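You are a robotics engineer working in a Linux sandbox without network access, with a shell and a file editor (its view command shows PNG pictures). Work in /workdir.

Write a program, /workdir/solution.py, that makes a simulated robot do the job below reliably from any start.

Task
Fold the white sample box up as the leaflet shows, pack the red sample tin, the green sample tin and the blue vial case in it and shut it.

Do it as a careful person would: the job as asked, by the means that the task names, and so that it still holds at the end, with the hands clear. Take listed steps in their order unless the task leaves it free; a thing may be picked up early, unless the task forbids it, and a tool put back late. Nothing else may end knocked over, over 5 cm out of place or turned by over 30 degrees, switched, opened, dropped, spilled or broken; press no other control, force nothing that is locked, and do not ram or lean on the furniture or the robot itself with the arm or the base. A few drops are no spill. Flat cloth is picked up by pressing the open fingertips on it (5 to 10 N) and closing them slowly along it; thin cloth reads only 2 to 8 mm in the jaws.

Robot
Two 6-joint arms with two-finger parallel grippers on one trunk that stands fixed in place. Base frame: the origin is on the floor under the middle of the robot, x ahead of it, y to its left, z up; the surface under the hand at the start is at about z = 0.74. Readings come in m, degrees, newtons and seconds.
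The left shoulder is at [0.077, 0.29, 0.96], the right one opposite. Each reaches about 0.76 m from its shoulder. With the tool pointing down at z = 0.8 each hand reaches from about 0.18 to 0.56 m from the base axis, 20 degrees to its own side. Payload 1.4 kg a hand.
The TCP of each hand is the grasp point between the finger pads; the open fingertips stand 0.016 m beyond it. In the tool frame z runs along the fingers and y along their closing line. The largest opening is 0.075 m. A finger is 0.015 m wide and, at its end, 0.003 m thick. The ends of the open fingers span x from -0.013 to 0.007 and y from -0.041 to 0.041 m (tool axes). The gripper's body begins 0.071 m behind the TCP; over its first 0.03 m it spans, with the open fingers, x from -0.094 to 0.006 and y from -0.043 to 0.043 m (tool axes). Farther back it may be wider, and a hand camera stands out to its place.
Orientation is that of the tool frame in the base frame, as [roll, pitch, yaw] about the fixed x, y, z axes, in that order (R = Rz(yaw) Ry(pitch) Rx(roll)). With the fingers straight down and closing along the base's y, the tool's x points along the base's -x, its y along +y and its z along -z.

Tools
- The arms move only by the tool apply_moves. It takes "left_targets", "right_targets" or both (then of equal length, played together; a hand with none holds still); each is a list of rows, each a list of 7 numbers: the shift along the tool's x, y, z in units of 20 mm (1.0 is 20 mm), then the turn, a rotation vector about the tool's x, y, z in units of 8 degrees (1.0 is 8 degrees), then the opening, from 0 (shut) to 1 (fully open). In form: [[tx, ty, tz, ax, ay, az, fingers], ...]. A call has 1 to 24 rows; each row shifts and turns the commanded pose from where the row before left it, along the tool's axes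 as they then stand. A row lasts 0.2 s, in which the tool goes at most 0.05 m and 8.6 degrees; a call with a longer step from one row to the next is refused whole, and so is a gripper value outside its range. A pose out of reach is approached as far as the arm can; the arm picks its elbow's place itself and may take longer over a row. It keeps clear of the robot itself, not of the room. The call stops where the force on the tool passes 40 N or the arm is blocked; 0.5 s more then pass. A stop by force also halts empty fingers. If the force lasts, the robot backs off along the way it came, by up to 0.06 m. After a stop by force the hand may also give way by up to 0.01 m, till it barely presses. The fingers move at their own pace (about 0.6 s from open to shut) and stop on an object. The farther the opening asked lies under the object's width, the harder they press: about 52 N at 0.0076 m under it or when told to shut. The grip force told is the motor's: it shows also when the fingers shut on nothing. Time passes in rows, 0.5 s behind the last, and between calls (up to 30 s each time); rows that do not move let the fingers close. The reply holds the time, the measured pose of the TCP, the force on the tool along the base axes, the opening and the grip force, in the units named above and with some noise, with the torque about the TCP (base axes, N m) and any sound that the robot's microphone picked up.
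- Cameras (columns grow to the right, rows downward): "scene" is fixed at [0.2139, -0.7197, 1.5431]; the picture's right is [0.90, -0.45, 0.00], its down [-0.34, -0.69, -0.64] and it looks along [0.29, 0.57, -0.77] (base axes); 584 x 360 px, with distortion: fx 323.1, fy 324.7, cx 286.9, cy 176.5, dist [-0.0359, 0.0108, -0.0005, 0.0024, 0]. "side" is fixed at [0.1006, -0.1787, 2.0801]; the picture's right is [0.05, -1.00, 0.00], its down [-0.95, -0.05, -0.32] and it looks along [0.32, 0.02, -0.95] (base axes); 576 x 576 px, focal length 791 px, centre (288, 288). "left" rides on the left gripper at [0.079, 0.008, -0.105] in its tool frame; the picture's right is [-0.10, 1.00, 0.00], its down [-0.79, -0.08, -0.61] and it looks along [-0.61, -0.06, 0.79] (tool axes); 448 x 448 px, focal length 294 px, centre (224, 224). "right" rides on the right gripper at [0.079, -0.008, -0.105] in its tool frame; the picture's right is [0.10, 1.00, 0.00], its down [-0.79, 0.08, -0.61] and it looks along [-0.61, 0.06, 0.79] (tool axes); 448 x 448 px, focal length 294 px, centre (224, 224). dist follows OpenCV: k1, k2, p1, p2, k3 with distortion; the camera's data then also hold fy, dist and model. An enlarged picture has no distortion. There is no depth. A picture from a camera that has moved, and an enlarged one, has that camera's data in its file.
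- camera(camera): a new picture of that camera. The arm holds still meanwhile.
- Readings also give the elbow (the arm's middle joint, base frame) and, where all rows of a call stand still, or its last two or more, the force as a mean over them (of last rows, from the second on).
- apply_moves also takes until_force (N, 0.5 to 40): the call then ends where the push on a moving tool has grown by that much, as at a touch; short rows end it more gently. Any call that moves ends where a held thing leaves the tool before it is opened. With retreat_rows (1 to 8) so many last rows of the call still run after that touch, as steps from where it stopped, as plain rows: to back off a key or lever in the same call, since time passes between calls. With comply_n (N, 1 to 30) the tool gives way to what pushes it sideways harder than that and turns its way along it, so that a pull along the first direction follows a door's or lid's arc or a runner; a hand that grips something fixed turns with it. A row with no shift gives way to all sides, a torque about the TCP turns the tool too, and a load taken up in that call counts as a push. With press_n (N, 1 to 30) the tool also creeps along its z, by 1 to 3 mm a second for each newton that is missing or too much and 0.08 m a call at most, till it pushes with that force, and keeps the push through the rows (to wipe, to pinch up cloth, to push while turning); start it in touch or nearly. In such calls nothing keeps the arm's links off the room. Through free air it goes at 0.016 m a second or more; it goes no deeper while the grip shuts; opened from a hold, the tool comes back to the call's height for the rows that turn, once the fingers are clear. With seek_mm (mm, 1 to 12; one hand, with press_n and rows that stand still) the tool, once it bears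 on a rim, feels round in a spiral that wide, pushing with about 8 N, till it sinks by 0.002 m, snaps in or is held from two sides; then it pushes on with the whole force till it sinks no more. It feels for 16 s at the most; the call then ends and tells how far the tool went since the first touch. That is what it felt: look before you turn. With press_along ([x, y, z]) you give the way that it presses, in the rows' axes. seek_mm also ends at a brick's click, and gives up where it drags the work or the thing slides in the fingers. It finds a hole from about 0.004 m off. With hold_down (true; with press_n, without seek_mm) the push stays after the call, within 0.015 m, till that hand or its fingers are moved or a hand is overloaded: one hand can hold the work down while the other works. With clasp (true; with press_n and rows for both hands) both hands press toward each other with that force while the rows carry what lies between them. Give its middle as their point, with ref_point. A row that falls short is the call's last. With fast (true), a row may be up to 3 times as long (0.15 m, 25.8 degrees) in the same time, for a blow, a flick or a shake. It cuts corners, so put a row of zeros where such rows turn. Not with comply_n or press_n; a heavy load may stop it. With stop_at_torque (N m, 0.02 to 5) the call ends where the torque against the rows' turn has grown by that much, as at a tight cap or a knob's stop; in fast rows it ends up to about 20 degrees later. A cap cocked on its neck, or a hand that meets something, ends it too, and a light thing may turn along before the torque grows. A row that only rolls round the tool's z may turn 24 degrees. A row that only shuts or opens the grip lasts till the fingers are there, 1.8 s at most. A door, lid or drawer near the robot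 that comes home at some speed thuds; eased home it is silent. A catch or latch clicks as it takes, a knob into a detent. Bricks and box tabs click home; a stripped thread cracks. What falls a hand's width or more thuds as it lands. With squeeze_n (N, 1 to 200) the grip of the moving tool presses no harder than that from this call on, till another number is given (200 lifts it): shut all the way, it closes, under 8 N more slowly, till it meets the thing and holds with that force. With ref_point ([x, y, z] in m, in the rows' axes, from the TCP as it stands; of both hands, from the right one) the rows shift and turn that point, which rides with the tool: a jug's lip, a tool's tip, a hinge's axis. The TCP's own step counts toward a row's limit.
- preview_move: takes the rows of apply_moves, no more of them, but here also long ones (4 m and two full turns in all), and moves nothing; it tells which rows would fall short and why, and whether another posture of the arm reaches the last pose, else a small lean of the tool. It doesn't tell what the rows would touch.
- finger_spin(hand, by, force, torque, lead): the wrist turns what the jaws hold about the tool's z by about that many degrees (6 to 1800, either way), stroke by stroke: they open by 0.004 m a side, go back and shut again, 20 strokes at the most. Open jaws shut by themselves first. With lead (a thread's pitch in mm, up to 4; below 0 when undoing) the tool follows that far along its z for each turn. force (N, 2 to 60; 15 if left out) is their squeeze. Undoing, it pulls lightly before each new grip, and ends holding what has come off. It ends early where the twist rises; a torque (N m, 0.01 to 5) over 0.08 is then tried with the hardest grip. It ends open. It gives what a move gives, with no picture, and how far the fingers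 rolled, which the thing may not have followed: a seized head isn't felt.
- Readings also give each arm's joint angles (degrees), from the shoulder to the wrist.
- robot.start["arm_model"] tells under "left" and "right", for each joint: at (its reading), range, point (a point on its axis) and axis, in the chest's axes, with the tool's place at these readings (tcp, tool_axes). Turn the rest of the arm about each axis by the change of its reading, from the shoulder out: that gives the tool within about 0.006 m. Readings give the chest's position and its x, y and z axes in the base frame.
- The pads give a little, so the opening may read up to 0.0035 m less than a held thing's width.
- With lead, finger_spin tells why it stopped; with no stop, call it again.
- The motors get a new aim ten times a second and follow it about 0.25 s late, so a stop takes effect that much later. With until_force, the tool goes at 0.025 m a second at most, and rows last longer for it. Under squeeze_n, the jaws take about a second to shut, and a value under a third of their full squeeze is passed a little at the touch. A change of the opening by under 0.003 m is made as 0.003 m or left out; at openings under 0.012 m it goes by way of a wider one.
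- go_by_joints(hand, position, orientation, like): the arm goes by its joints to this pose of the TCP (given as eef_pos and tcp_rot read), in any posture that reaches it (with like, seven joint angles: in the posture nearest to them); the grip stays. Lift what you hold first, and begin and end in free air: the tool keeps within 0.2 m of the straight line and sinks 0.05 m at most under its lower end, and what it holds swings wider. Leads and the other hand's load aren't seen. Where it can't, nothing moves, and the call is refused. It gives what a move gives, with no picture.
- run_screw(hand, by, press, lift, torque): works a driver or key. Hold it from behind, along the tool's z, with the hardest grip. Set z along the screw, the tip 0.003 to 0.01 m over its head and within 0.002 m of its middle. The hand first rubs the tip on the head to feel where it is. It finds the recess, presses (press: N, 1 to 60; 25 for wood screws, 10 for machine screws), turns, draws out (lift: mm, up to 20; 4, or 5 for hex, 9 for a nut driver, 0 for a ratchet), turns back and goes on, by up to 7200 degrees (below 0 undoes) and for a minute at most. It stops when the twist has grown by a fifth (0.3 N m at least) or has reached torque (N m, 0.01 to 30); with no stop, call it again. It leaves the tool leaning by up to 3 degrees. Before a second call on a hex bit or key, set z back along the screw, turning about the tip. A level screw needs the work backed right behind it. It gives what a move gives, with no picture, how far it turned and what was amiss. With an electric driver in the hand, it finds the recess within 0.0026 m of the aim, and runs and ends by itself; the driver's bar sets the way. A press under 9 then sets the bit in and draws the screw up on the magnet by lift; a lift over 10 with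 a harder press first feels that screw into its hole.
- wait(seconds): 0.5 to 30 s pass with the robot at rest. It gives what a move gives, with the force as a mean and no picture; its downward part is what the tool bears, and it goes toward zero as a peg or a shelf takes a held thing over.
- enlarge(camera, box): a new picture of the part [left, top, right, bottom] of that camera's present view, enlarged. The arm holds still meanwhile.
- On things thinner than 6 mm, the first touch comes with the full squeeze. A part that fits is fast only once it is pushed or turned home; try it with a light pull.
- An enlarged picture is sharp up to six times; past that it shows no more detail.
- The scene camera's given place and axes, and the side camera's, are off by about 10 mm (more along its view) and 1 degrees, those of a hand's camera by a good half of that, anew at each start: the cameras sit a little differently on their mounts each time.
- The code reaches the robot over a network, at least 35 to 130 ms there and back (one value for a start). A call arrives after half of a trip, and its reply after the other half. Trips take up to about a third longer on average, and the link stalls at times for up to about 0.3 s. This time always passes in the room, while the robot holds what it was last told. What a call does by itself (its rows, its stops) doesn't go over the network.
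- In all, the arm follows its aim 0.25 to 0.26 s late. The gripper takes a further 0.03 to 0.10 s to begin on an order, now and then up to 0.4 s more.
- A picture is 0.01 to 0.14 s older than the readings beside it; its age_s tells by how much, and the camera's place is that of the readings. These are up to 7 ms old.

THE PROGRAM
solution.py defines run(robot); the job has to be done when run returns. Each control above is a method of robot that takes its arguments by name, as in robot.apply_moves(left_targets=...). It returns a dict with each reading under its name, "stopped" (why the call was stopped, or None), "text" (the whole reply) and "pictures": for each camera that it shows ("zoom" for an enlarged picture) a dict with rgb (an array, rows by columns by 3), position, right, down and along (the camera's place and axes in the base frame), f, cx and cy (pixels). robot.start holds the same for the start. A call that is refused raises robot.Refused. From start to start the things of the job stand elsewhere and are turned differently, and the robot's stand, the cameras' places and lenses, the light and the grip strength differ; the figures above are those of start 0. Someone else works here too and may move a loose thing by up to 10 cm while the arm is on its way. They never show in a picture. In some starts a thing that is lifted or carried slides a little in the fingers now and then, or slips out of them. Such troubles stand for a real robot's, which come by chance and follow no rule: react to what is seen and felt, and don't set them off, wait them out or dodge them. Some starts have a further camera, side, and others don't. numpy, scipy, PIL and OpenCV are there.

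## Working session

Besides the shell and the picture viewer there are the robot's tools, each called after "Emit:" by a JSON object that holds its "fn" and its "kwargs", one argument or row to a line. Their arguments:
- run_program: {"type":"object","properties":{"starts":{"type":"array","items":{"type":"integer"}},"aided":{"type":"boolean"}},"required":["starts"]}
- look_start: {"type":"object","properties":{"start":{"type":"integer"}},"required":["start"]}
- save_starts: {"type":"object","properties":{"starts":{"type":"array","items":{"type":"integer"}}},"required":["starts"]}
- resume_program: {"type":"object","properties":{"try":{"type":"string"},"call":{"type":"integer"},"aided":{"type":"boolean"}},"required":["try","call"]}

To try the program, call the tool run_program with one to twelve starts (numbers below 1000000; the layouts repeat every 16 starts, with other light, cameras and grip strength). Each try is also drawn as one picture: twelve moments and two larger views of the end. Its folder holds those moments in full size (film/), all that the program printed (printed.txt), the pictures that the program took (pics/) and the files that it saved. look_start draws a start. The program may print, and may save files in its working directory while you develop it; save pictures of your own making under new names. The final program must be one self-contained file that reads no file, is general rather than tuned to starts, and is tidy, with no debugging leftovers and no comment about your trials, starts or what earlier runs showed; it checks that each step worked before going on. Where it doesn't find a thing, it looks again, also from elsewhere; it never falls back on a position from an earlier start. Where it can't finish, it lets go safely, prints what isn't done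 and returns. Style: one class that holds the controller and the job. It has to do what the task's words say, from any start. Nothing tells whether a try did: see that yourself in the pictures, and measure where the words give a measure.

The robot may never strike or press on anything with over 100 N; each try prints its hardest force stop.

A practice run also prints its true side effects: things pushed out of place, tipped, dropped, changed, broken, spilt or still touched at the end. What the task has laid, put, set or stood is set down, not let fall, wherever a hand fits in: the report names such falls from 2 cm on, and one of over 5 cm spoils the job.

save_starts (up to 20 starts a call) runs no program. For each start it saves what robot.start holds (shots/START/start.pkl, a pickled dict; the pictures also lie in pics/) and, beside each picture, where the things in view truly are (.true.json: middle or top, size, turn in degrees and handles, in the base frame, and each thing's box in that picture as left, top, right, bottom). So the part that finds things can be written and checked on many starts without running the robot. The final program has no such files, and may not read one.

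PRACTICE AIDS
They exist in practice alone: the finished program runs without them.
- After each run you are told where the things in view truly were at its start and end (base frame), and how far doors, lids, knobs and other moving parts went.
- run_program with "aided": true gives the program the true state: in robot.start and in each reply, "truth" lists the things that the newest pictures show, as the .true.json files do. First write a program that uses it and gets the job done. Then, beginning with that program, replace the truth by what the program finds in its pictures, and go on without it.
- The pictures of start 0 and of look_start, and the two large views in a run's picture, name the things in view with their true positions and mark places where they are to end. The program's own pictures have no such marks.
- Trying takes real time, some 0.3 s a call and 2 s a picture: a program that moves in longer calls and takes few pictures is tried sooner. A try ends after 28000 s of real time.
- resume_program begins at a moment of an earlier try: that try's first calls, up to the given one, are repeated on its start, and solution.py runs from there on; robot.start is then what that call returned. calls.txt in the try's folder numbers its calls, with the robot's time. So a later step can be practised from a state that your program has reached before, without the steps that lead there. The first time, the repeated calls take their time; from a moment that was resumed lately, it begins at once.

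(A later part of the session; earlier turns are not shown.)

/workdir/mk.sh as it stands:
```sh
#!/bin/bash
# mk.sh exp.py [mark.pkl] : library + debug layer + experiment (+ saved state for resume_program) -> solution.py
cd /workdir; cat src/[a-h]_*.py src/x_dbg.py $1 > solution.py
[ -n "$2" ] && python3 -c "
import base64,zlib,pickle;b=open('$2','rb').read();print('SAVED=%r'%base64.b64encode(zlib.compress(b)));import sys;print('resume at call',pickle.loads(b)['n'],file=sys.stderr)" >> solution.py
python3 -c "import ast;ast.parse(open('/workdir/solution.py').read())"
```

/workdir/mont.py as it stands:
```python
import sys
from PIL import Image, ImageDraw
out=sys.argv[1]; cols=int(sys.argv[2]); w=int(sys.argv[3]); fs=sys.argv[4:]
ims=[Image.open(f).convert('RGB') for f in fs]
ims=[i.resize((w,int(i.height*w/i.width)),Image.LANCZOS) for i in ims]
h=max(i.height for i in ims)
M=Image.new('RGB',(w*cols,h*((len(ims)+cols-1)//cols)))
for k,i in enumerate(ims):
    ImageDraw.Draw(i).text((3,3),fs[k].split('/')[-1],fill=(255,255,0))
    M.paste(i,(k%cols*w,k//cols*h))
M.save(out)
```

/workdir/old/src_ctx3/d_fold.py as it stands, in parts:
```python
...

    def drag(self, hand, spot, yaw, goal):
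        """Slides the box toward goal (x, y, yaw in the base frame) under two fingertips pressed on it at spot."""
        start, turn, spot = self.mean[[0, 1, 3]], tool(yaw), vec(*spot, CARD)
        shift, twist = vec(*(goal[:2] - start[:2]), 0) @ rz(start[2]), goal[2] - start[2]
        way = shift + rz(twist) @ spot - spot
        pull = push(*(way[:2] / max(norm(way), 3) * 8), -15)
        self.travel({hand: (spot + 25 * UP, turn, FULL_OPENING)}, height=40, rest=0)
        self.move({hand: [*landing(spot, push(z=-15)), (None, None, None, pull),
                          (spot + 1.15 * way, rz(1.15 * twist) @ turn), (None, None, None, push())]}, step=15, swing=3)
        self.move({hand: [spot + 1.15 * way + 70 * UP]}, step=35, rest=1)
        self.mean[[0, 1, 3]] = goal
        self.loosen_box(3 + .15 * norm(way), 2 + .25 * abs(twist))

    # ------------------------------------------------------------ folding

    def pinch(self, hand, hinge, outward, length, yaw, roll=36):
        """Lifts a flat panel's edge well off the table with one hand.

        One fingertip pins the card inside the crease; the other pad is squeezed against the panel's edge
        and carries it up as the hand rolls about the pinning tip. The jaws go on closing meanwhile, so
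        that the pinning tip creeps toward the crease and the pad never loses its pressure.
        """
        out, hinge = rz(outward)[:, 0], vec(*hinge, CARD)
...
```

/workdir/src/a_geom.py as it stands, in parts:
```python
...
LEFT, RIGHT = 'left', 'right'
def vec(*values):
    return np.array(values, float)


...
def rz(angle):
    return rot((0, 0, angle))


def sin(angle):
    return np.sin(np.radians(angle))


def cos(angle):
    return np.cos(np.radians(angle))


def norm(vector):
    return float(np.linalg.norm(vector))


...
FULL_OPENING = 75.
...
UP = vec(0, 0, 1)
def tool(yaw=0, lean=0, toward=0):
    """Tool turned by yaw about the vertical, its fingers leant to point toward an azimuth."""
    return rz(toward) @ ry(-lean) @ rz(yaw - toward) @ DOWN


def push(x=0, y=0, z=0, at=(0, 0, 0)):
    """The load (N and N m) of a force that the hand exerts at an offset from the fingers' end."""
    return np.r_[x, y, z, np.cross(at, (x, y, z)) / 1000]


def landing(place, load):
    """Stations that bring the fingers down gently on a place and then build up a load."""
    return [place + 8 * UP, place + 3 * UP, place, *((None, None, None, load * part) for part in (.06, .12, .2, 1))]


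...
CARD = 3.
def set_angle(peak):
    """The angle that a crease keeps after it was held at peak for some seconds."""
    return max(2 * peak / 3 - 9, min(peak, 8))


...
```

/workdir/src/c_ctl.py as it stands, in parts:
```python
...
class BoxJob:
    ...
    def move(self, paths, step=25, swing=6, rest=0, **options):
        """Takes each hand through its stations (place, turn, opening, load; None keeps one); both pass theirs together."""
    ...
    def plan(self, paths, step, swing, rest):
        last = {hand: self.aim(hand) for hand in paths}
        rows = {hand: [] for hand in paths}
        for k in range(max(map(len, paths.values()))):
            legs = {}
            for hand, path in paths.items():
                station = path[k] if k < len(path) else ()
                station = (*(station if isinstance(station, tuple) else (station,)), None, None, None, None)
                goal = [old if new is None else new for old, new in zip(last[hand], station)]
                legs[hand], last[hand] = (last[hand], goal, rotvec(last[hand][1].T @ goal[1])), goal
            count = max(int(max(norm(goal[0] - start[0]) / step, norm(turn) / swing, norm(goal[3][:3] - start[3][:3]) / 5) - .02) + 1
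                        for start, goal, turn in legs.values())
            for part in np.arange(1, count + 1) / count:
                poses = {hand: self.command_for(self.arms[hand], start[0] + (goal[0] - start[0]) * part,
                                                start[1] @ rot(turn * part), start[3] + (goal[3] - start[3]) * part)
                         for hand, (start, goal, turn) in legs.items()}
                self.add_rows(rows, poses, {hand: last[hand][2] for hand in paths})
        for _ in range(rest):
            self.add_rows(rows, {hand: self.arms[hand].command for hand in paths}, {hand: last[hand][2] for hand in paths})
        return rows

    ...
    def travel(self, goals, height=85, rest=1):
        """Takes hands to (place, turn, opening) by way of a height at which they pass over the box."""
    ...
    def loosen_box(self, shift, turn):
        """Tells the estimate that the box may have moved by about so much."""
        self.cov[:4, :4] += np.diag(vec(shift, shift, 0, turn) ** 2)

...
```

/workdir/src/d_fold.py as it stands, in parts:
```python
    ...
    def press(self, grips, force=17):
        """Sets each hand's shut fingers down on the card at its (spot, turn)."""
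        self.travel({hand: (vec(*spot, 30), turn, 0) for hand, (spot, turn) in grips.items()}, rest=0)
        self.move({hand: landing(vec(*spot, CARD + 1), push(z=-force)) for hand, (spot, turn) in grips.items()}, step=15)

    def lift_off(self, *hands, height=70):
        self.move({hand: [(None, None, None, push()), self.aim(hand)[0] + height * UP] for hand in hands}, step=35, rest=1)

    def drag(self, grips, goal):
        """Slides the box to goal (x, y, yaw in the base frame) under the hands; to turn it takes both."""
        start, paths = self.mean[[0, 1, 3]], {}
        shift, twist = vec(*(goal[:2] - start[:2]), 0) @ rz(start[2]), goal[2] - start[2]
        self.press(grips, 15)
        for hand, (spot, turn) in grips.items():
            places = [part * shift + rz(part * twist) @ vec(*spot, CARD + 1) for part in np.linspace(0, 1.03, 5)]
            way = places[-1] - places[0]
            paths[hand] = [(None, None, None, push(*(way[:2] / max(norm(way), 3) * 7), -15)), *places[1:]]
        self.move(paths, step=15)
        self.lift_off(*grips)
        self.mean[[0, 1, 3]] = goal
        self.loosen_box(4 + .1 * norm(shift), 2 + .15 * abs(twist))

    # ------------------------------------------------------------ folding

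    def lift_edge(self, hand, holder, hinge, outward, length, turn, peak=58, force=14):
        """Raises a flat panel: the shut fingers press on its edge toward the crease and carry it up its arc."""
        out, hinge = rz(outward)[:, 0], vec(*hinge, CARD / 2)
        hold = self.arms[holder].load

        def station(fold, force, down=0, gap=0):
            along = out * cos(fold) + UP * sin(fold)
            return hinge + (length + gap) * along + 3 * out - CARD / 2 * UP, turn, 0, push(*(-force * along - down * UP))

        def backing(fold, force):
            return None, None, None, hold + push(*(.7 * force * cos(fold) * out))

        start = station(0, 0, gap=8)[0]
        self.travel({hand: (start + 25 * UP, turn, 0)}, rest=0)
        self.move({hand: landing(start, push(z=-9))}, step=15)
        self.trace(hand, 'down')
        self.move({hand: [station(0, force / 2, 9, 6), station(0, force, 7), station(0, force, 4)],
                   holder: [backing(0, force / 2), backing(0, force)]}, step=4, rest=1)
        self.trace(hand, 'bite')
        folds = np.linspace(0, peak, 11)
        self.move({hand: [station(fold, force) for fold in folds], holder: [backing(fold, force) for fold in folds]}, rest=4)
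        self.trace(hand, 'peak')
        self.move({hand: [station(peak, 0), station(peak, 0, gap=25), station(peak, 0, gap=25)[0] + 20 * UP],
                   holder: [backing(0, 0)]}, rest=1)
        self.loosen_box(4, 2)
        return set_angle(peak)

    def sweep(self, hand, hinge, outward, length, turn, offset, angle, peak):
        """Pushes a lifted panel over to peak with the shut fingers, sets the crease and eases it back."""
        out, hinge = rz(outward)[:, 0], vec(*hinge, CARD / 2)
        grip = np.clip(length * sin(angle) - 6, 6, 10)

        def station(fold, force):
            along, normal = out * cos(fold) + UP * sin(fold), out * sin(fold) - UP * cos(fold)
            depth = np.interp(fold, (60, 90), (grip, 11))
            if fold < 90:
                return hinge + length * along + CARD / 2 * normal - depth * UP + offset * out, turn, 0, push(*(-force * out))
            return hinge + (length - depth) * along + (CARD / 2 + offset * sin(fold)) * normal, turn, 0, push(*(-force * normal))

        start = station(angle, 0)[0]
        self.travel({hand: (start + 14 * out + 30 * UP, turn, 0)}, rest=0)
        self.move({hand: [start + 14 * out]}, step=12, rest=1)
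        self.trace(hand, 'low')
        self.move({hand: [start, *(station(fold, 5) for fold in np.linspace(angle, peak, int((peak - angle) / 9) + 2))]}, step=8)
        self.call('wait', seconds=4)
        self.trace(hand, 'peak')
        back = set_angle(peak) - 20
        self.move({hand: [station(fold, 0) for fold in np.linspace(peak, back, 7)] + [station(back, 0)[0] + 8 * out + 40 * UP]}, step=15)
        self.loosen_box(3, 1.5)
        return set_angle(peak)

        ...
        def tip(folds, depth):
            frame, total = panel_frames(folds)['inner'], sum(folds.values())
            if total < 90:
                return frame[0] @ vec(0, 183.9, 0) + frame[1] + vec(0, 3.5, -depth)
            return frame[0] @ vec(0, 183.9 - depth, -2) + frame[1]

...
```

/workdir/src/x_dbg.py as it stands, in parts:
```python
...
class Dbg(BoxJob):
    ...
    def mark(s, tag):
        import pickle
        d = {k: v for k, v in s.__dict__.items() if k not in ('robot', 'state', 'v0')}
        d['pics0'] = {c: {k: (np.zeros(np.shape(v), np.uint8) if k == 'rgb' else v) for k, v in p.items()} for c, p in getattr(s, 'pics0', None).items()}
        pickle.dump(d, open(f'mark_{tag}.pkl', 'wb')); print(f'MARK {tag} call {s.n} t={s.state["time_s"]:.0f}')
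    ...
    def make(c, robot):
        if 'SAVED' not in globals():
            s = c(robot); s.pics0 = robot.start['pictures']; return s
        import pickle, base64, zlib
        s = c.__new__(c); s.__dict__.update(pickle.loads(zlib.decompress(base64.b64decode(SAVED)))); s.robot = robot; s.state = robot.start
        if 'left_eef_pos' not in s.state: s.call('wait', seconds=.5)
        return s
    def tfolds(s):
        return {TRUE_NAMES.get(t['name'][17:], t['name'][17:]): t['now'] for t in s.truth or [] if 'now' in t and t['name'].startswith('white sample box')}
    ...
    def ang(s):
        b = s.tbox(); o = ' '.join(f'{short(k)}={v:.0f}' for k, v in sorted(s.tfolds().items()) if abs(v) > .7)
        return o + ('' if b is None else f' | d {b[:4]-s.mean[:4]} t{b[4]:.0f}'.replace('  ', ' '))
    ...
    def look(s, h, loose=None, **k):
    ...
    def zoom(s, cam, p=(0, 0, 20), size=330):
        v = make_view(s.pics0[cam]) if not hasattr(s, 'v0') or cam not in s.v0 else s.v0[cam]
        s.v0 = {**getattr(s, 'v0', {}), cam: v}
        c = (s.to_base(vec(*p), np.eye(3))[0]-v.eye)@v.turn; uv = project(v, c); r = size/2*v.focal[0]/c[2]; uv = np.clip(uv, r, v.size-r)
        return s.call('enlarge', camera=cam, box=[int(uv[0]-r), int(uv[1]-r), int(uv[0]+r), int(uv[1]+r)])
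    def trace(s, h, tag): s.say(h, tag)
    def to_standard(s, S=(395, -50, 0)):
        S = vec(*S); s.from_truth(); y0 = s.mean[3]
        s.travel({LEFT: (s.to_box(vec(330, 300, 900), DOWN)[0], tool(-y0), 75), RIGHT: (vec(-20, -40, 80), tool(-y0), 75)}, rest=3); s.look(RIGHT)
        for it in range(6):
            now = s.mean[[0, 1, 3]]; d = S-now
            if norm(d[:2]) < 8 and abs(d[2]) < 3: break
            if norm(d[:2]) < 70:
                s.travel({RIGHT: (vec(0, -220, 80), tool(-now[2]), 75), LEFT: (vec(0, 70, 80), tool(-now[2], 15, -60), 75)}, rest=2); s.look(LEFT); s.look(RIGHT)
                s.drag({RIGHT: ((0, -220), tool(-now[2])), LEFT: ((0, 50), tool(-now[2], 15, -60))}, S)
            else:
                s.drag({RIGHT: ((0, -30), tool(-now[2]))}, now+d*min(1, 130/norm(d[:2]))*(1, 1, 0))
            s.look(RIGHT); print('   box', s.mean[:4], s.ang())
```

View /workdir/v/a.png

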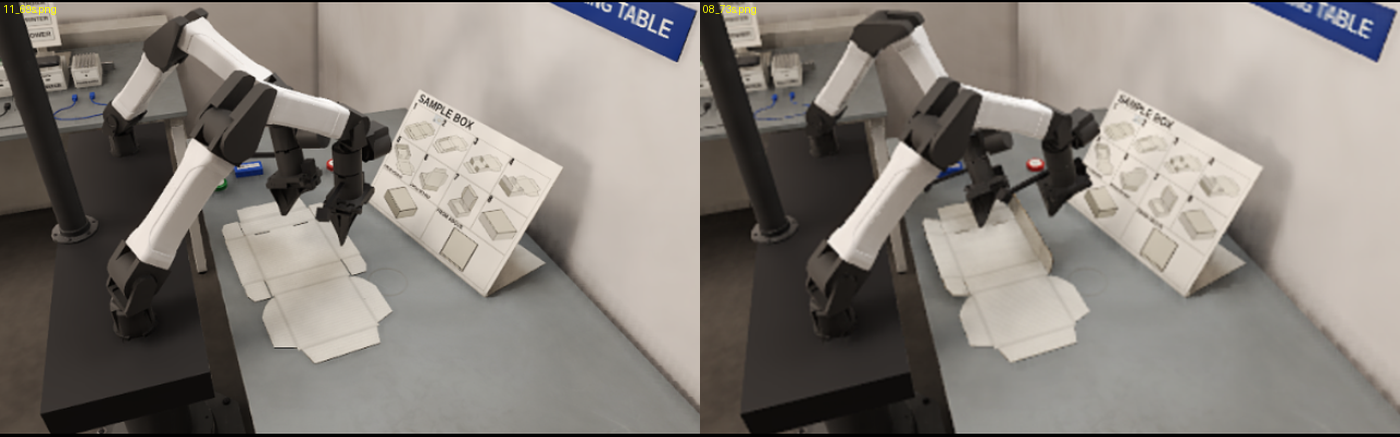

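```bash
cd /workdir
python3 - <<'EOF'
s=open('src/d_fold.py').read()
a=s.index('    def drag('); b=s.index('    # ------------------------------------------------------------ folding')
new='''    def drag(self, hand, spot, yaw, goal):
        """Slides the box toward goal (x, y, yaw in the base frame) under two fingertips pressed on it at spot.

        Friction lets the box turn only while it slides, so the hand goes to and fro as it turns.
        """
        start, turn, spot = self.mean[[0, 1, 3]], tool(yaw), vec(*spot, CARD)
        shift, twist = vec(*(goal[:2] - start[:2]), 0) @ rz(start[2]), goal[2] - start[2]
        strokes = 1 if abs(twist) < 1 + norm(shift) / 25 else 2 * int(abs(twist) / 7 + 1)
        path, place = [], spot
        for k in range(1, strokes + 1):
            part = k / strokes
            way = part * shift + rz(part * twist) @ (spot + (strokes - k) % 2 * 45 * turn[:, 0]) - place
            place = place + way
            path += [(None, None, None, push(*(way[:2] / max(norm(way), 3) * 9), -15) + np.r_[0, 0, 0, 0, 0, np.clip(twist / 20, -.15, .15)]),
                     (place + .1 * way, rz(part * twist) @ turn), ()]
        self.travel({hand: (spot + 25 * UP, turn, FULL_OPENING)}, height=40, rest=0)
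        self.move({hand: [*landing(spot, push(z=-15)), *path]}, step=15, swing=3)
        self.lift_off(hand)
        self.mean[[0, 1, 3]] = goal
        self.loosen_box(4 + .1 * norm(shift) + strokes, 2 + .25 * abs(twist))

'''
s=s[:a]+new+s[b:]
open('src/d_fold.py','w').write(s)
s=open('src/c_ctl.py').read()
s=s.replace("count = max(int(max(norm(goal[0] - start[0]) / step,","count = max(int(max(.1, norm(goal[0] - start[0]) / step,")
open('src/c_ctl.py','w').write(s)
s=open('src/x_dbg.py').read()
a=s.index("            if norm(d[:2]) < 70:"); b=s.index("            s.look(RIGHT); print('   box'")
s=s[:a]+"            s.drag(RIGHT, (0, -106), 90, now+d*(*[min(1, 130/norm(d[:2]))]*2, min(1, 16/abs(d[2]))))\n"+s[b:]
open('src/x_dbg.py','w').write(s)
EOF
cat > exp/r2.py <<'EOF'


def run(robot):
    s = Dbg.make(robot); R = RIGHT; L = LEFT
    if 'SAVED' not in globals(): s.to_standard(); s.mark('std')
    def lift(nm, h, o, hinge, outward, length, turn):
        s.travel({h: (vec(*hinge, 70)+rz(outward)[:, 0]*length, turn, 0)}, height=70, rest=2); s.look(h)
        s.folds[nm] = s.lift_edge(h, o, hinge, outward, length, turn, force=12)
        s.look(h, {nm: 8}); print('  ', s.ang())
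    s.travel({R: (vec(0, -220, 100), tool(0), 75), L: (vec(0, 110, 80), tool(0, 25, -60), 75)}, rest=2); s.look(L)
    s.press({L: ((0, 50), tool(0, 30, -70))}, 19)
    lift('flap', R, L, (0, -283.2), -90, 40.1, tool(0))
    lift('far side', R, L, (86.5, -40), 0, 49.3, tool(90, 12, 0))
    s.travel({R: (vec(0, -150, 80), tool(90), 0)}, rest=0)
    lift('near side', R, L, (-86.5, -45), 180, 49.3, tool(90))
    s.lift_off(L); s.travel({L: (vec(0, 180, 80), tool(0), 0)}, rest=0)
    s.press({R: ((0, -50), tool(0))}, 19)
    lift('inner', L, R, (0, 137.5), 90, 46.4, tool(0))
    s.lift_off(R); s.zoom('scene')
EOF
./mk.sh exp/r2.py
```

```text
(no output)
```

Emit:
{"fn": "run_program", "kwargs": {
  "starts": [15,14],
  "aided": true
}}

```text
start 15: the program ran to its end; ended at 138 s after 71 calls; force stops 0; side effects: none; picture: runs/031_start15/film.png
truly, at the start (base frame, m): white sample box middle [0.353, -0.045, 0.741], turned -172.0 degrees; red sample tin middle [0.588, 0.24, 0.75], turned 145.0 degrees; white sample box inside top [0.353, -0.047, 0.743], turned -172.0 degrees; green sample tin middle [0.267, 0.242, 0.75], turned -108.0 degrees; blue vial case middle [0.358, 0.295, 0.75], turned -3.0 degrees; white sample box right side middle [0.243, -0.061, 0.741], turned to 0.0 degrees (shut 90.0, open 0.0); white sample box right front ear middle [0.228, 0.045, 0.741], turned to -0.0 degrees (shut 90.0, open 0.0); white sample box front wall middle [0.338, 0.06, 0.741], turned to -0.0 degrees (shut 90.0, open 0.0); white sample box wall top middle [0.334, 0.088, 0.741], turned to -0.0 degrees (shut 90.0, open 0.0); white sample box inner wall middle [0.33, 0.115, 0.741], turned to 0.0 degrees (shut 90.0, open 0.0); white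 sample box right back ear middle [0.258, -0.166, 0.741], turned to 0.0 degrees (shut 90.0, open 0.0); white sample box back wall middle [0.368, -0.15, 0.741], turned to -0.0 degrees (shut 90.0, open 0.0); white sample box left side middle [0.463, -0.029, 0.741], turned to 0.0 degrees (shut 90.0, open 0.0); white sample box left front ear middle [0.447, 0.077, 0.741], turned to -0.0 degrees (shut 90.0, open 0.0); white sample box left back ear middle [0.478, -0.134, 0.741], turned to 0.0 degrees (shut 90.0, open 0.0); white sample box right lid wing middle [0.283, -0.268, 0.741], turned to 0.0 degrees (shut 90.0, open 0.0)
truly, at the end (base frame, m): white sample box middle [0.395, -0.048, 0.741], turned 179.0 degrees; red sample tin middle [0.588, 0.24, 0.75], turned 145.0 degrees; white sample box inside top [0.395, -0.05, 0.743], turned 179.0 degrees; green sample tin middle [0.267, 0.242, 0.75], turned -108.0 degrees; blue vial case middle [0.358, 0.295, 0.75], turned -3.0 degrees; white sample box inner wall middle [0.398, 0.113, 0.743], turned to 0.4 degrees (shut 90.0, open 0.0); white sample box wall top middle [0.397, 0.086, 0.742], turned to 0.5 degrees (shut 90.0, open 0.0); white sample box back wall middle [0.394, -0.155, 0.742], turned to 0.1 degrees (shut 90.0, open 0.0); white sample box front wall middle [0.397, 0.058, 0.742], turned to 0.4 degrees (shut 90.0, open 0.0); white sample box right back ear middle [0.283, -0.152, 0.742], turned to 0.3 degrees (shut 90.0, open 0.0); white sample box right side middle [0.284, -0.047, 0.742], turned to 0.1 degrees (shut 90.0, open 0.0); white sample box left back ear middle [0.505, -0.156, 0.742], turned to 0.4 degrees (shut 90.0, open 0.0); white sample box left side middle [0.506, -0.05, 0.742], turned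 to 0.1 degrees (shut 90.0, open 0.0); white sample box left front ear middle [0.508, 0.058, 0.742], turned to 0.2 degrees (shut 90.0, open 0.0); white sample box right front ear middle [0.286, 0.061, 0.742], turned to 0.2 degrees (shut 90.0, open 0.0); white sample box lid middle [0.392, -0.256, 0.742], turned to -0.1 degrees (shut 90.0, open 0.0)
truly, parts that move: white sample box right side turns from 90 (shut) to 0 (open) degrees: 0 at the start, 0 to 0.4 on the way, 0.1 at the end; white sample box right front ear turns from 90 (shut) to 0 (open) degrees: -0 at the start, -0 to 0.2 on the way, 0.2 at the end; white sample box front wall turns from 90 (shut) to 0 (open) degrees: -0 at the start, -0 to 5.3 on the way, 0.4 at the end; white sample box wall top turns from 90 (shut) to 0 (open) degrees: -0 at the start, -0 to 6 on the way, 0.5 at the end; white sample box inner wall turns from 90 (shut) to 0 (open) degrees: 0 at the start, 0 to 5.5 on the way, 0.4 at the end; white sample box right back ear turns from 90 (shut) to 0 (open) degrees: 0 at the start, 0 to 0.4 on the way, 0.3 at the end; white sample box back wall turns from 90 (shut) to 0 (open) degrees: -0 at the start, -0 to 0.1 on the way, 0.1 at the end; white sample box left side turns from 90 (shut) to 0 (open) degrees: 0 at the start, 0 to 0.6 on the way, 0.1 at the end
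 740.    1. ] fw=1 nw=1 | d [-0.1 1.9 0.5 -0. ] t0
28 look r ok 265 / 266 dp [0.3 3.3 0.1] dr [-0.  -0.  -0.1] 
   box [394.5 -53.4 740.    0.1] fw=1 nw=1 | d [0.5 1.4 0.5 0.9] t0
MARK std call 28 t=58
30 look l ok 235 / 236 dp [-0.2 -0.9 -2.3] dr [ 0.9  0.2 -1.1] 
34 look r ok 119 / 119 dp [3.1 9.3 0.3] dr [ 1.2 -0.1 -0. ] 
36 down r [  -1.5 -333.9   -4.1] e [-1.5  0.4 -4.1] r [ 0.1 -0.  -0. ] F [-0.3  0.1 10.5] w 0.0 fw=1 nw=1 | d [ 3.  3.9 -0.5 1.3] t0
37 bite r [  -1.8 -322.4   -3.3] e [-1.7  3.9 -3.2] r [1.5 0.1 0.2] F [  1.3 -13.7   0.9] w 0.0 fw=1 nw=1 | d [ 3.  3.9 -0.5 1.3] t0
38 peak r [  -2.5 -321.8   19.7] e [ -2.7 -14.4 -14.4] r [-2.4  0.8  0.2] F [  1.9 -10.8  -1.3] w 0.0 fw=1 flap=4 lid=5 nw=1 | d [ 3.  3.9 -0.5 1.3] t0
40 look r ok 117 / 119 dp [-0.1  2.6  0. ] dr [-0.  -0.  -0.2] flap=11
   flap=1 nw=1 | d [ 3.9 6.7 -0.5 1.1] t0
42 look r ok 96 / 111 dp [ 0.9 -4.4  0.7] dr [-0.5  0.2  0.3] 
44 down r [143.2 -39.3  -3.8] e [-3.8  0.6 -3.9] r [0.4 0.5 0.1] F [-3.6 -0.   9.8] w 0.0 fw=1 | d [ 5.3 5.7 -0.5 1.1] t0
45 bite r [134.4 -37.2  -3.5] e [-4.7  2.5 -3.5] r [0.7 1.1 0. ] F [12.9  2.3  1. ] w 0.0 fw=1 | d [ 5.3 6.7 -0.5 1.1] t0
46 peak r [ 60.6 -51.8   1.9] e [-55.  -11.8 -40. ] r [-3.  11.8 -0.4] F [6.  2.3 0. ] w 0.0 fw=1 | d [-9.7 5.7 -0.5 -8.9] t0
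48 look r ok 88 / 110 dp [11.9 24.5  0. ] dr [-0.1 -0.3  8.8] fs=21
   fw=1 | d [-2.5 9. -0.5 -0.1] t0
51 look r ok 102 / 106 dp [ 8.3 -8.2 -1.8] dr [-1.  -0.4  0.5] 
53 down r [-148.9  -46.8   -1. ] e [-2.1 -1.8 -1. ] r [-0.4  0.5  0.5] F [ 2.2  0.4 14.2] w 0.0 nw=1 | d [ 3.7 6.4 -0.5 0.4] t0
54 bite r [-130.5  -53.1   -0.5] e [ 8.3 -8.2 -0.3] r [-2.  -1.8  0.4] F [-12.5  -5.1   5.7] w 0.0 nw=1 | d [ 7.7 8.4 -0.5 2.4] t0
55 peak r [-85.1 -34.9  33.9] e [30.5 10.1 -7.9] r [ 1.9 -6.8  0.4] F [-1.  -0.7 -1.7] w 0.0 nw=1 | d [18.7 10.4 -0.5 8.4] t0
57 look r ok 90 / 116 dp [-15.   13.   -0.4] dr [ 0.   0.3 -7.2] ns=18
   nw=1 | d [ 9.2 7.6 -0.5 1.3] t0
63 look l ok 116 / 157 dp [-2.9 -4.1 -0.6] dr [-0.1 -0.2 -0.3] 
65 down l [  0.4 198.   -1.2] e [ 0.4  3.1 -1.2] r [0.2 0.1 0. ] F [ 1.2 -0.6 11.9] w 0.0  | d [ 7.5 6.4 -0.5 1.3] t0
66 bite l [  1.  182.   -1.3] e [ 0.6 -4.8 -0.6] r [-1.4  0.1 -0.1] F [-4.7 14.2  2.4] w 0.0  | d [ 7.5 6.4 -0.5 1.3] t0
67 peak l [  0.3 179.6  18.2] e [  0.2  14.6 -21.5] r [ 2.7  0.2 -0.1] F [-0.7  9.  -1. ] w 0.0 front=5 inner=6 top=6 | d [ 7.5 6.4 -0.5 1.3] t0
69 look l ok 104 / 153 dp [ 3.6 -0.7 -0.7] dr [ 0.2 -0.1 -0.2] inner=11
    | d [10.1 5.2 -0.5 1. ] t0

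start 14: the program crashed; ended at 12 s after 6 calls; force stops 1, the hardest at 40 N; side effects: none; picture: runs/031_start14/film.png
truly, at the start (base frame, m): white sample box middle [0.449, -0.041, 0.741], turned 159.0 degrees; red sample tin middle [0.385, 0.234, 0.75], turned 1.0 degrees; white sample box inside top [0.448, -0.042, 0.743], turned 159.0 degrees; green sample tin middle [0.458, 0.22, 0.75], turned 84.0 degrees; blue vial case middle [0.55, 0.235, 0.75], turned -29.0 degrees; white sample box right back ear middle [0.307, -0.1, 0.741], turned to 0.0 degrees (shut 90.0, open 0.0); white sample box right side middle [0.345, -0.001, 0.741], turned to 0.0 degrees (shut 90.0, open 0.0); white sample box right lid wing middle [0.279, -0.201, 0.741], turned to 0.0 degrees (shut 90.0, open 0.0); white sample box back wall middle [0.411, -0.14, 0.741], turned to -0.0 degrees (shut 90.0, open 0.0); white sample box right front ear middle [0.383, 0.099, 0.741], turned to -0.0 degrees (shut 90.0, open 0.0); white sample box lid middle [0.374, -0.234, 0.741], turned to 0.0 degrees (shut 90.0, open 0.0); white sample box front wall middle [0.487, 0.059, 0.741], turned to -0.0 degrees (shut 90.0, open 0.0); white sample box wall top middle [0.497, 0.085, 0.741], turned to -0.0 degrees (shut 90.0, open 0.0); white sample box inner wall middle [0.506, 0.11, 0.741], turned to 0.0 degrees (shut 90.0, open 0.0); white sample box left back ear middle [0.514, -0.179, 0.741], turned to 0.0 degrees (shut 90.0, open 0.0); white sample box left side middle [0.552, -0.08, 0.741], turned to 0.0 degrees (shut 90.0, open 0.0)
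truly, at the end (base frame, m): white sample box middle [0.439, -0.057, 0.742], turned 159.0 degrees; red sample tin middle [0.385, 0.234, 0.75], turned 1.0 degrees; white sample box inside top [0.439, -0.059, 0.743], turned 159.0 degrees; green sample tin middle [0.458, 0.22, 0.75], turned 84.0 degrees; blue vial case middle [0.55, 0.235, 0.75], turned -29.0 degrees; white sample box back wall middle [0.402, -0.157, 0.742], turned to -0.0 degrees (shut 90.0, open 0.0); white sample box lid middle [0.367, -0.251, 0.741], turned to 0.0 degrees (shut 90.0, open 0.0); white sample box left back ear middle [0.506, -0.195, 0.742], turned to 0.1 degrees (shut 90.0, open 0.0); white sample box right back ear middle [0.298, -0.117, 0.742], turned to 0.2 degrees (shut 90.0, open 0.0); white sample box left lid wing middle [0.46, -0.29, 0.742], turned to 0.1 degrees (shut 90.0, open 0.0); white sample box right lid wing middle [0.271, -0.219, 0.742], turned to 0.1 degrees (shut 90.0, open 0.0); white sample box left side middle [0.543, -0.096, 0.742], turned to 0.1 degrees (shut 90.0, open 0.0); white sample box right side middle [0.335, -0.018, 0.742], turned to 0.1 degrees (shut 90.0, open 0.0); white sample box lid flap middle [0.333, -0.342, 0.741], turned to -0.0 degrees (shut 90.0, open 0.0); white sample box front wall middle [0.477, 0.042, 0.742], turned to -0.0 degrees (shut 90.0, open 0.0); white sample box left front ear middle [0.581, 0.005, 0.742], turned to -0.0 degrees (shut 90.0, open 0.0)
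truly, parts that move: white sample box right back ear turns from 90 (shut) to 0 (open) degrees: 0 at the start, 0 to 0.2 on the way, 0.2 at the end; white sample box right side turns from 90 (shut) to 0 (open) degrees: 0 at the start, 0 to 0.1 on the way, 0.1 at the end; white sample box right lid wing turns from 90 (shut) to 0 (open) degrees: 0 at the start, 0 to 0.1 on the way, 0.1 at the end; white sample box back wall turns from 90 (shut) to 0 (open) degrees: -0 at the start, -0 to -0 on the way, -0 at the end; white sample box right front ear turns from 90 (shut) to 0 (open) degrees: -0 at the start, -0 to -0 on the way, -0 at the end; white sample box lid turns from 90 (shut) to 0 (open) degrees: 0 at the start, 0 to 0 on the way, 0 at the end; white sample box front wall turns from 90 (shut) to 0 (open) degrees: -0 at the start, -0 to -0 on the way, -0 at the end; white sample box wall top turns from 90 (shut) to 0 (open) degrees: -0 at the start, -0 to -0 on the way, -0 at the end
4 look r ok 161 / 163 dp [-2.5  1.7 -2.1] dr [ 1.4 -1.   0.2] 
   MSG 6 stops so far: 1, the hardest at 40 N
   MSG 6 stopped in row 17 (right hand): the force on the tool passed its limit at 40 N (the readings are from after the stop); the commanded pose is now the measured one
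Traceback (most recent call last):
  File "solution.py", line 807, in run
    if 'SAVED' not in globals(): s.to_standard(); s.mark('std')
                                 ~~~~~~~~~~~~~^^
  File "solution.py", line 801, in to_standard
    s.drag(RIGHT, (0, -106), 90, now+d*(*[min(1, 130/norm(d[:2]))]*2, min(1, 16/abs(d[2]))))
    ~~~~~~^^^^^^^^^^^^^^^^^^^^^^^^^^^^^^^^^^^^^^^^^^^^^^^^^^^^^^^^^^^^^^^^^^^^^^^^^^^^^^^^^^
  File "solution.py", line 616, in drag
    self.move({hand: [*landing(spot, push(z=-15)), *path]}, step=15, swing=3)
    ~~~~~~~~~^^^^^^^^^^^^^^^^^^^^^^^^^^^^^^^^^^^^^^^^^^^^^^^^^^^^^^^^^^^^^^^^
  File "solution.py", line 479, in move
    raise Mishap(f'a move was cut short ({trouble})')
<run_path>.Mishap: a move was cut short (stopped in row 17 (right hand): the force on the tool passed its limit at 40 N (the readings are from after the stop); the commanded pose is now the measured one)
```

```bash
cd /workdir
ls runs/028_start15/pics | grep zoom; python3 mont.py v/a.png 3 520 runs/028_start15/pics/*zoom.png; head -12 runs/031_start15/printed.txt
```

```text
055_zoom.json
055_zoom.png
059_zoom.json
059_zoom.png
064_zoom.json
064_zoom.png
4 look r ok 184 / 200 dp [-1.4 -8.8 -2.7] dr [-1.   2.8  0.3] 
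9 look r ok 265 / 264 dp [  0.9 -23.6   1.5] dr [-0.6 -0.3 -3.7] 
   box [387.3 -28.9 740.    3.6]  | d [-1.3 1.9 0.5 0.4] t0
14 look r ok 280 / 279 dp [ -4. -18.   0.] dr [-0.  -0.1 -2.3] 
   box [394.5 -32.2 740.    2.3] fw=1 nw=1 | d [-0.5 2.2 0.5 0.7] t0
19 look r ok 271 / 271 dp [ -6.7 -17.9  -0.1] dr [-0.  -0.  -1.8] 
   box [398.1 -32.1 740.    1.8] fw=1 nw=1 | d [-0.1 3.1 0.5 0.2] t0
24 look r ok 272 / 272 dp [ -6.1 -17.1   0. ] dr [-0. -0. -1.] 
   box [399.1 -32.9 740.    1. ] fw=1 nw=1 | d [-0.1 1.9 0.5 -0. ] t0
28 look r ok 265 / 266 dp [0.3 3.3 0.1] dr [-0.  -0.  -0.1] 
   box [394.5 -53.4 740.    0.1] fw=1 nw=1 | d [0.5 1.4 0.5 0.9] t0
MARK std call 28 t=58
```

View /workdir/v/a.png

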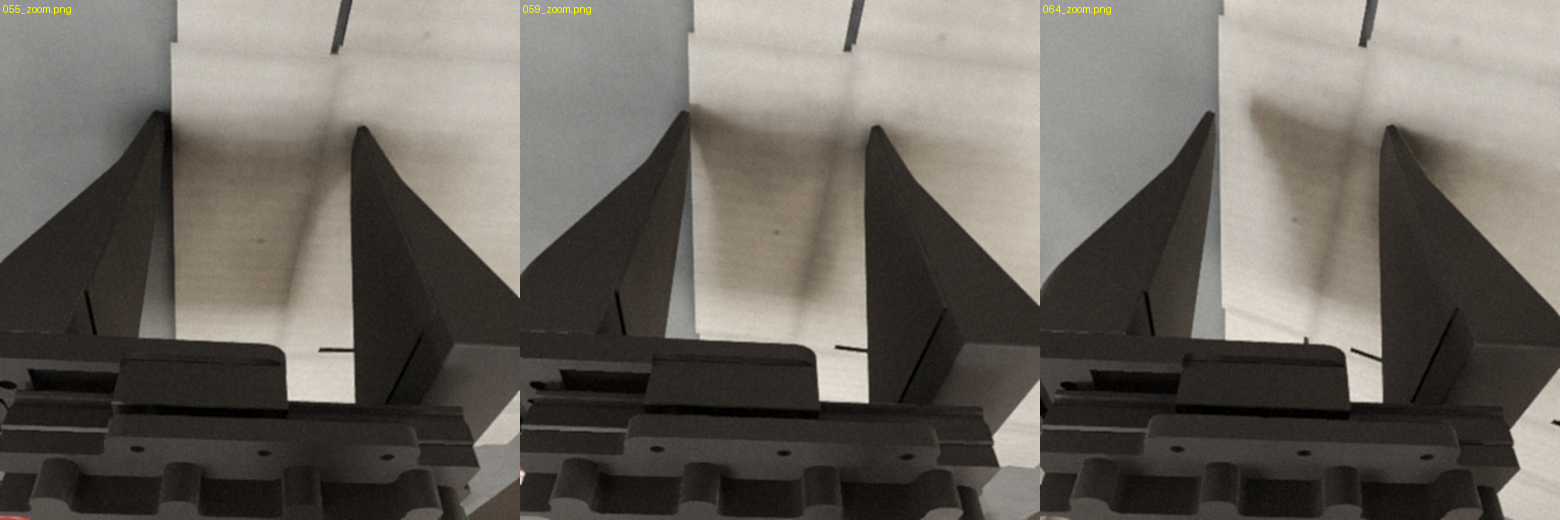

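```bash
cd /workdir; python3 - <<'EOF'
s=open('src/d_fold.py').read()
a=s.index('    def lift_edge('); b=s.index('    def sweep(')
new='''    def pinch(self, hand, hinge, outward, length, yaw, roll=38, tilt=-2, gap=4):
        """Lifts a flat panel's edge well off the table with one hand.

        One fingertip pins the card inside the crease; the other pad is closed against the panel's edge
        and carries it up as the hand rolls about the pinning tip. The jaws go on closing meanwhile, so
        that the pinning tip creeps toward the crease and the pad never loses its pressure.
        """
        out, hinge, notch = rz(outward)[:, 0], vec(*hinge, CARD), 3.05

        def station(inset, lean, width, opening, force=20, share=.8):
            half = (out * cos(lean) + UP * sin(lean)) * width / 2
            return hinge - inset * out + half, tool(yaw, lean, outward), opening, push(z=-force, at=-half * share)

        inset, lean, width, fold = FULL_OPENING - gap - length, tilt, FULL_OPENING, 0
        down = station(inset, lean, width, width, share=.5)
        self.move({hand: [(down[0] + 25 * UP, *down[1:3]), *landing(down[0], down[3])]}, step=15)
        while width > length + 7 and self.state[hand + '_grip_force'] < 8:
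            width -= notch
            self.move({hand: [station(inset, lean, max(width, FULL_OPENING - gap - 3), width, share=.5)]}, rest=1)
            self.trace(hand, 'close')
        if self.state[hand + '_grip_force'] >= 8:
            path, bite = [], width
            notches = np.array((0, 10, 18, 24, 29, 33))[:int((bite - length) / notch)]
            for lean in np.linspace(tilt, roll, 16)[1:]:
                width = bite - notch * np.searchsorted(notches, lean, 'right')
                span = width + 2.5
                reach = np.sqrt(length ** 2 - (span * sin(lean)) ** 2)
                inset, fold = max(span * cos(lean) - reach, 2), np.degrees(np.arcsin(span * sin(lean) / length))
                path.append(station(inset, lean, span, width))
            for k in range(0, 15, self.PIECE):
                self.move({hand: path[k:k + self.PIECE]}, rest=1)
                self.trace(hand, 'roll')
        self.move({hand: [station(inset, lean, width + 8, FULL_OPENING, 10), station(inset, lean, FULL_OPENING, FULL_OPENING, 10),
                          station(inset, lean / 3, FULL_OPENING, FULL_OPENING, 0), (down[0] + 70 * UP, tool(yaw))]},
                  step=35, swing=8, rest=1)
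        self.loosen_box(4, 1)
        return set_angle(fold)

'''
s=s[:a]+new+s[b:]
s=s.replace("push(*(way[:2] / max(norm(way), 3) * 9), -15) + np.r_[0, 0, 0, 0, 0, np.clip(twist / 20, -.15, .15)]),\n                     (place + .1 * way,","push(*(way[:2] / max(norm(way), 3) * 8), -12) + np.r_[0, 0, 0, 0, 0, np.clip(twist / 10, -.3, .3)]),\n                     (place + .15 * way,")
s=s.replace("self.move({hand: [*landing(spot, push(z=-15)), *path]}, step=15, swing=3)","self.move({hand: [*landing(spot, push(z=-12)), *path]}, step=10, swing=3)")
open('src/d_fold.py','w').write(s)
EOF
cat > exp/r4.py <<'EOF'


def run(robot):
    s = Dbg.make(robot); R = RIGHT; L = LEFT
    if 'SAVED' not in globals(): s.to_standard(); s.mark('std')
    s.PIECE = 5
    Dbg.look = lambda s, h, l=None: BoxJob.look(s, h, l)
    Dbg.trace = lambda s, h, tag: print(f" {tag[0]}{s.state[h+'_width']*1000:.0f}/g{s.state[h+'_grip_force']:.0f}/a{s.tfolds()[nm]:.0f}", end='')
    for h, nm, hinge, outward, length, yaw in ((R, 'far side', (86.5, -50), 0, 49.3, 90), (R, 'near side', (-86.5, -30), 180, 49.3, 90), (R, 'near wing', (-82.3, -220), 180, 40.6, 90),
                                            (R, 'far wing', (82.3, -220), 0, 40.6, 90), (R, 'flap', (0, -283.2), -90, 40.1, 0), (L, 'inner', (-5, 137.5), 90, 46.4, 0)):
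        out = rz(outward)[:, 0]
        try:
            s.travel({h: (vec(*hinge, 60)+out*(length-33), tool(yaw), 75)}, height=70, rest=2); s.look(h)
            s.folds[nm] = s.pinch(h, hinge, outward, length, yaw, 36 if h == R else 32)
        except Mishap as e: print(nm, e); return
        s.folds[nm] = s.tfolds()[nm]; s.look(h, {nm: 8}); print('\n  ', nm, round(s.folds[nm]), s.ang())
EOF
./mk.sh exp/r4.py
```

```text
(no output)
```

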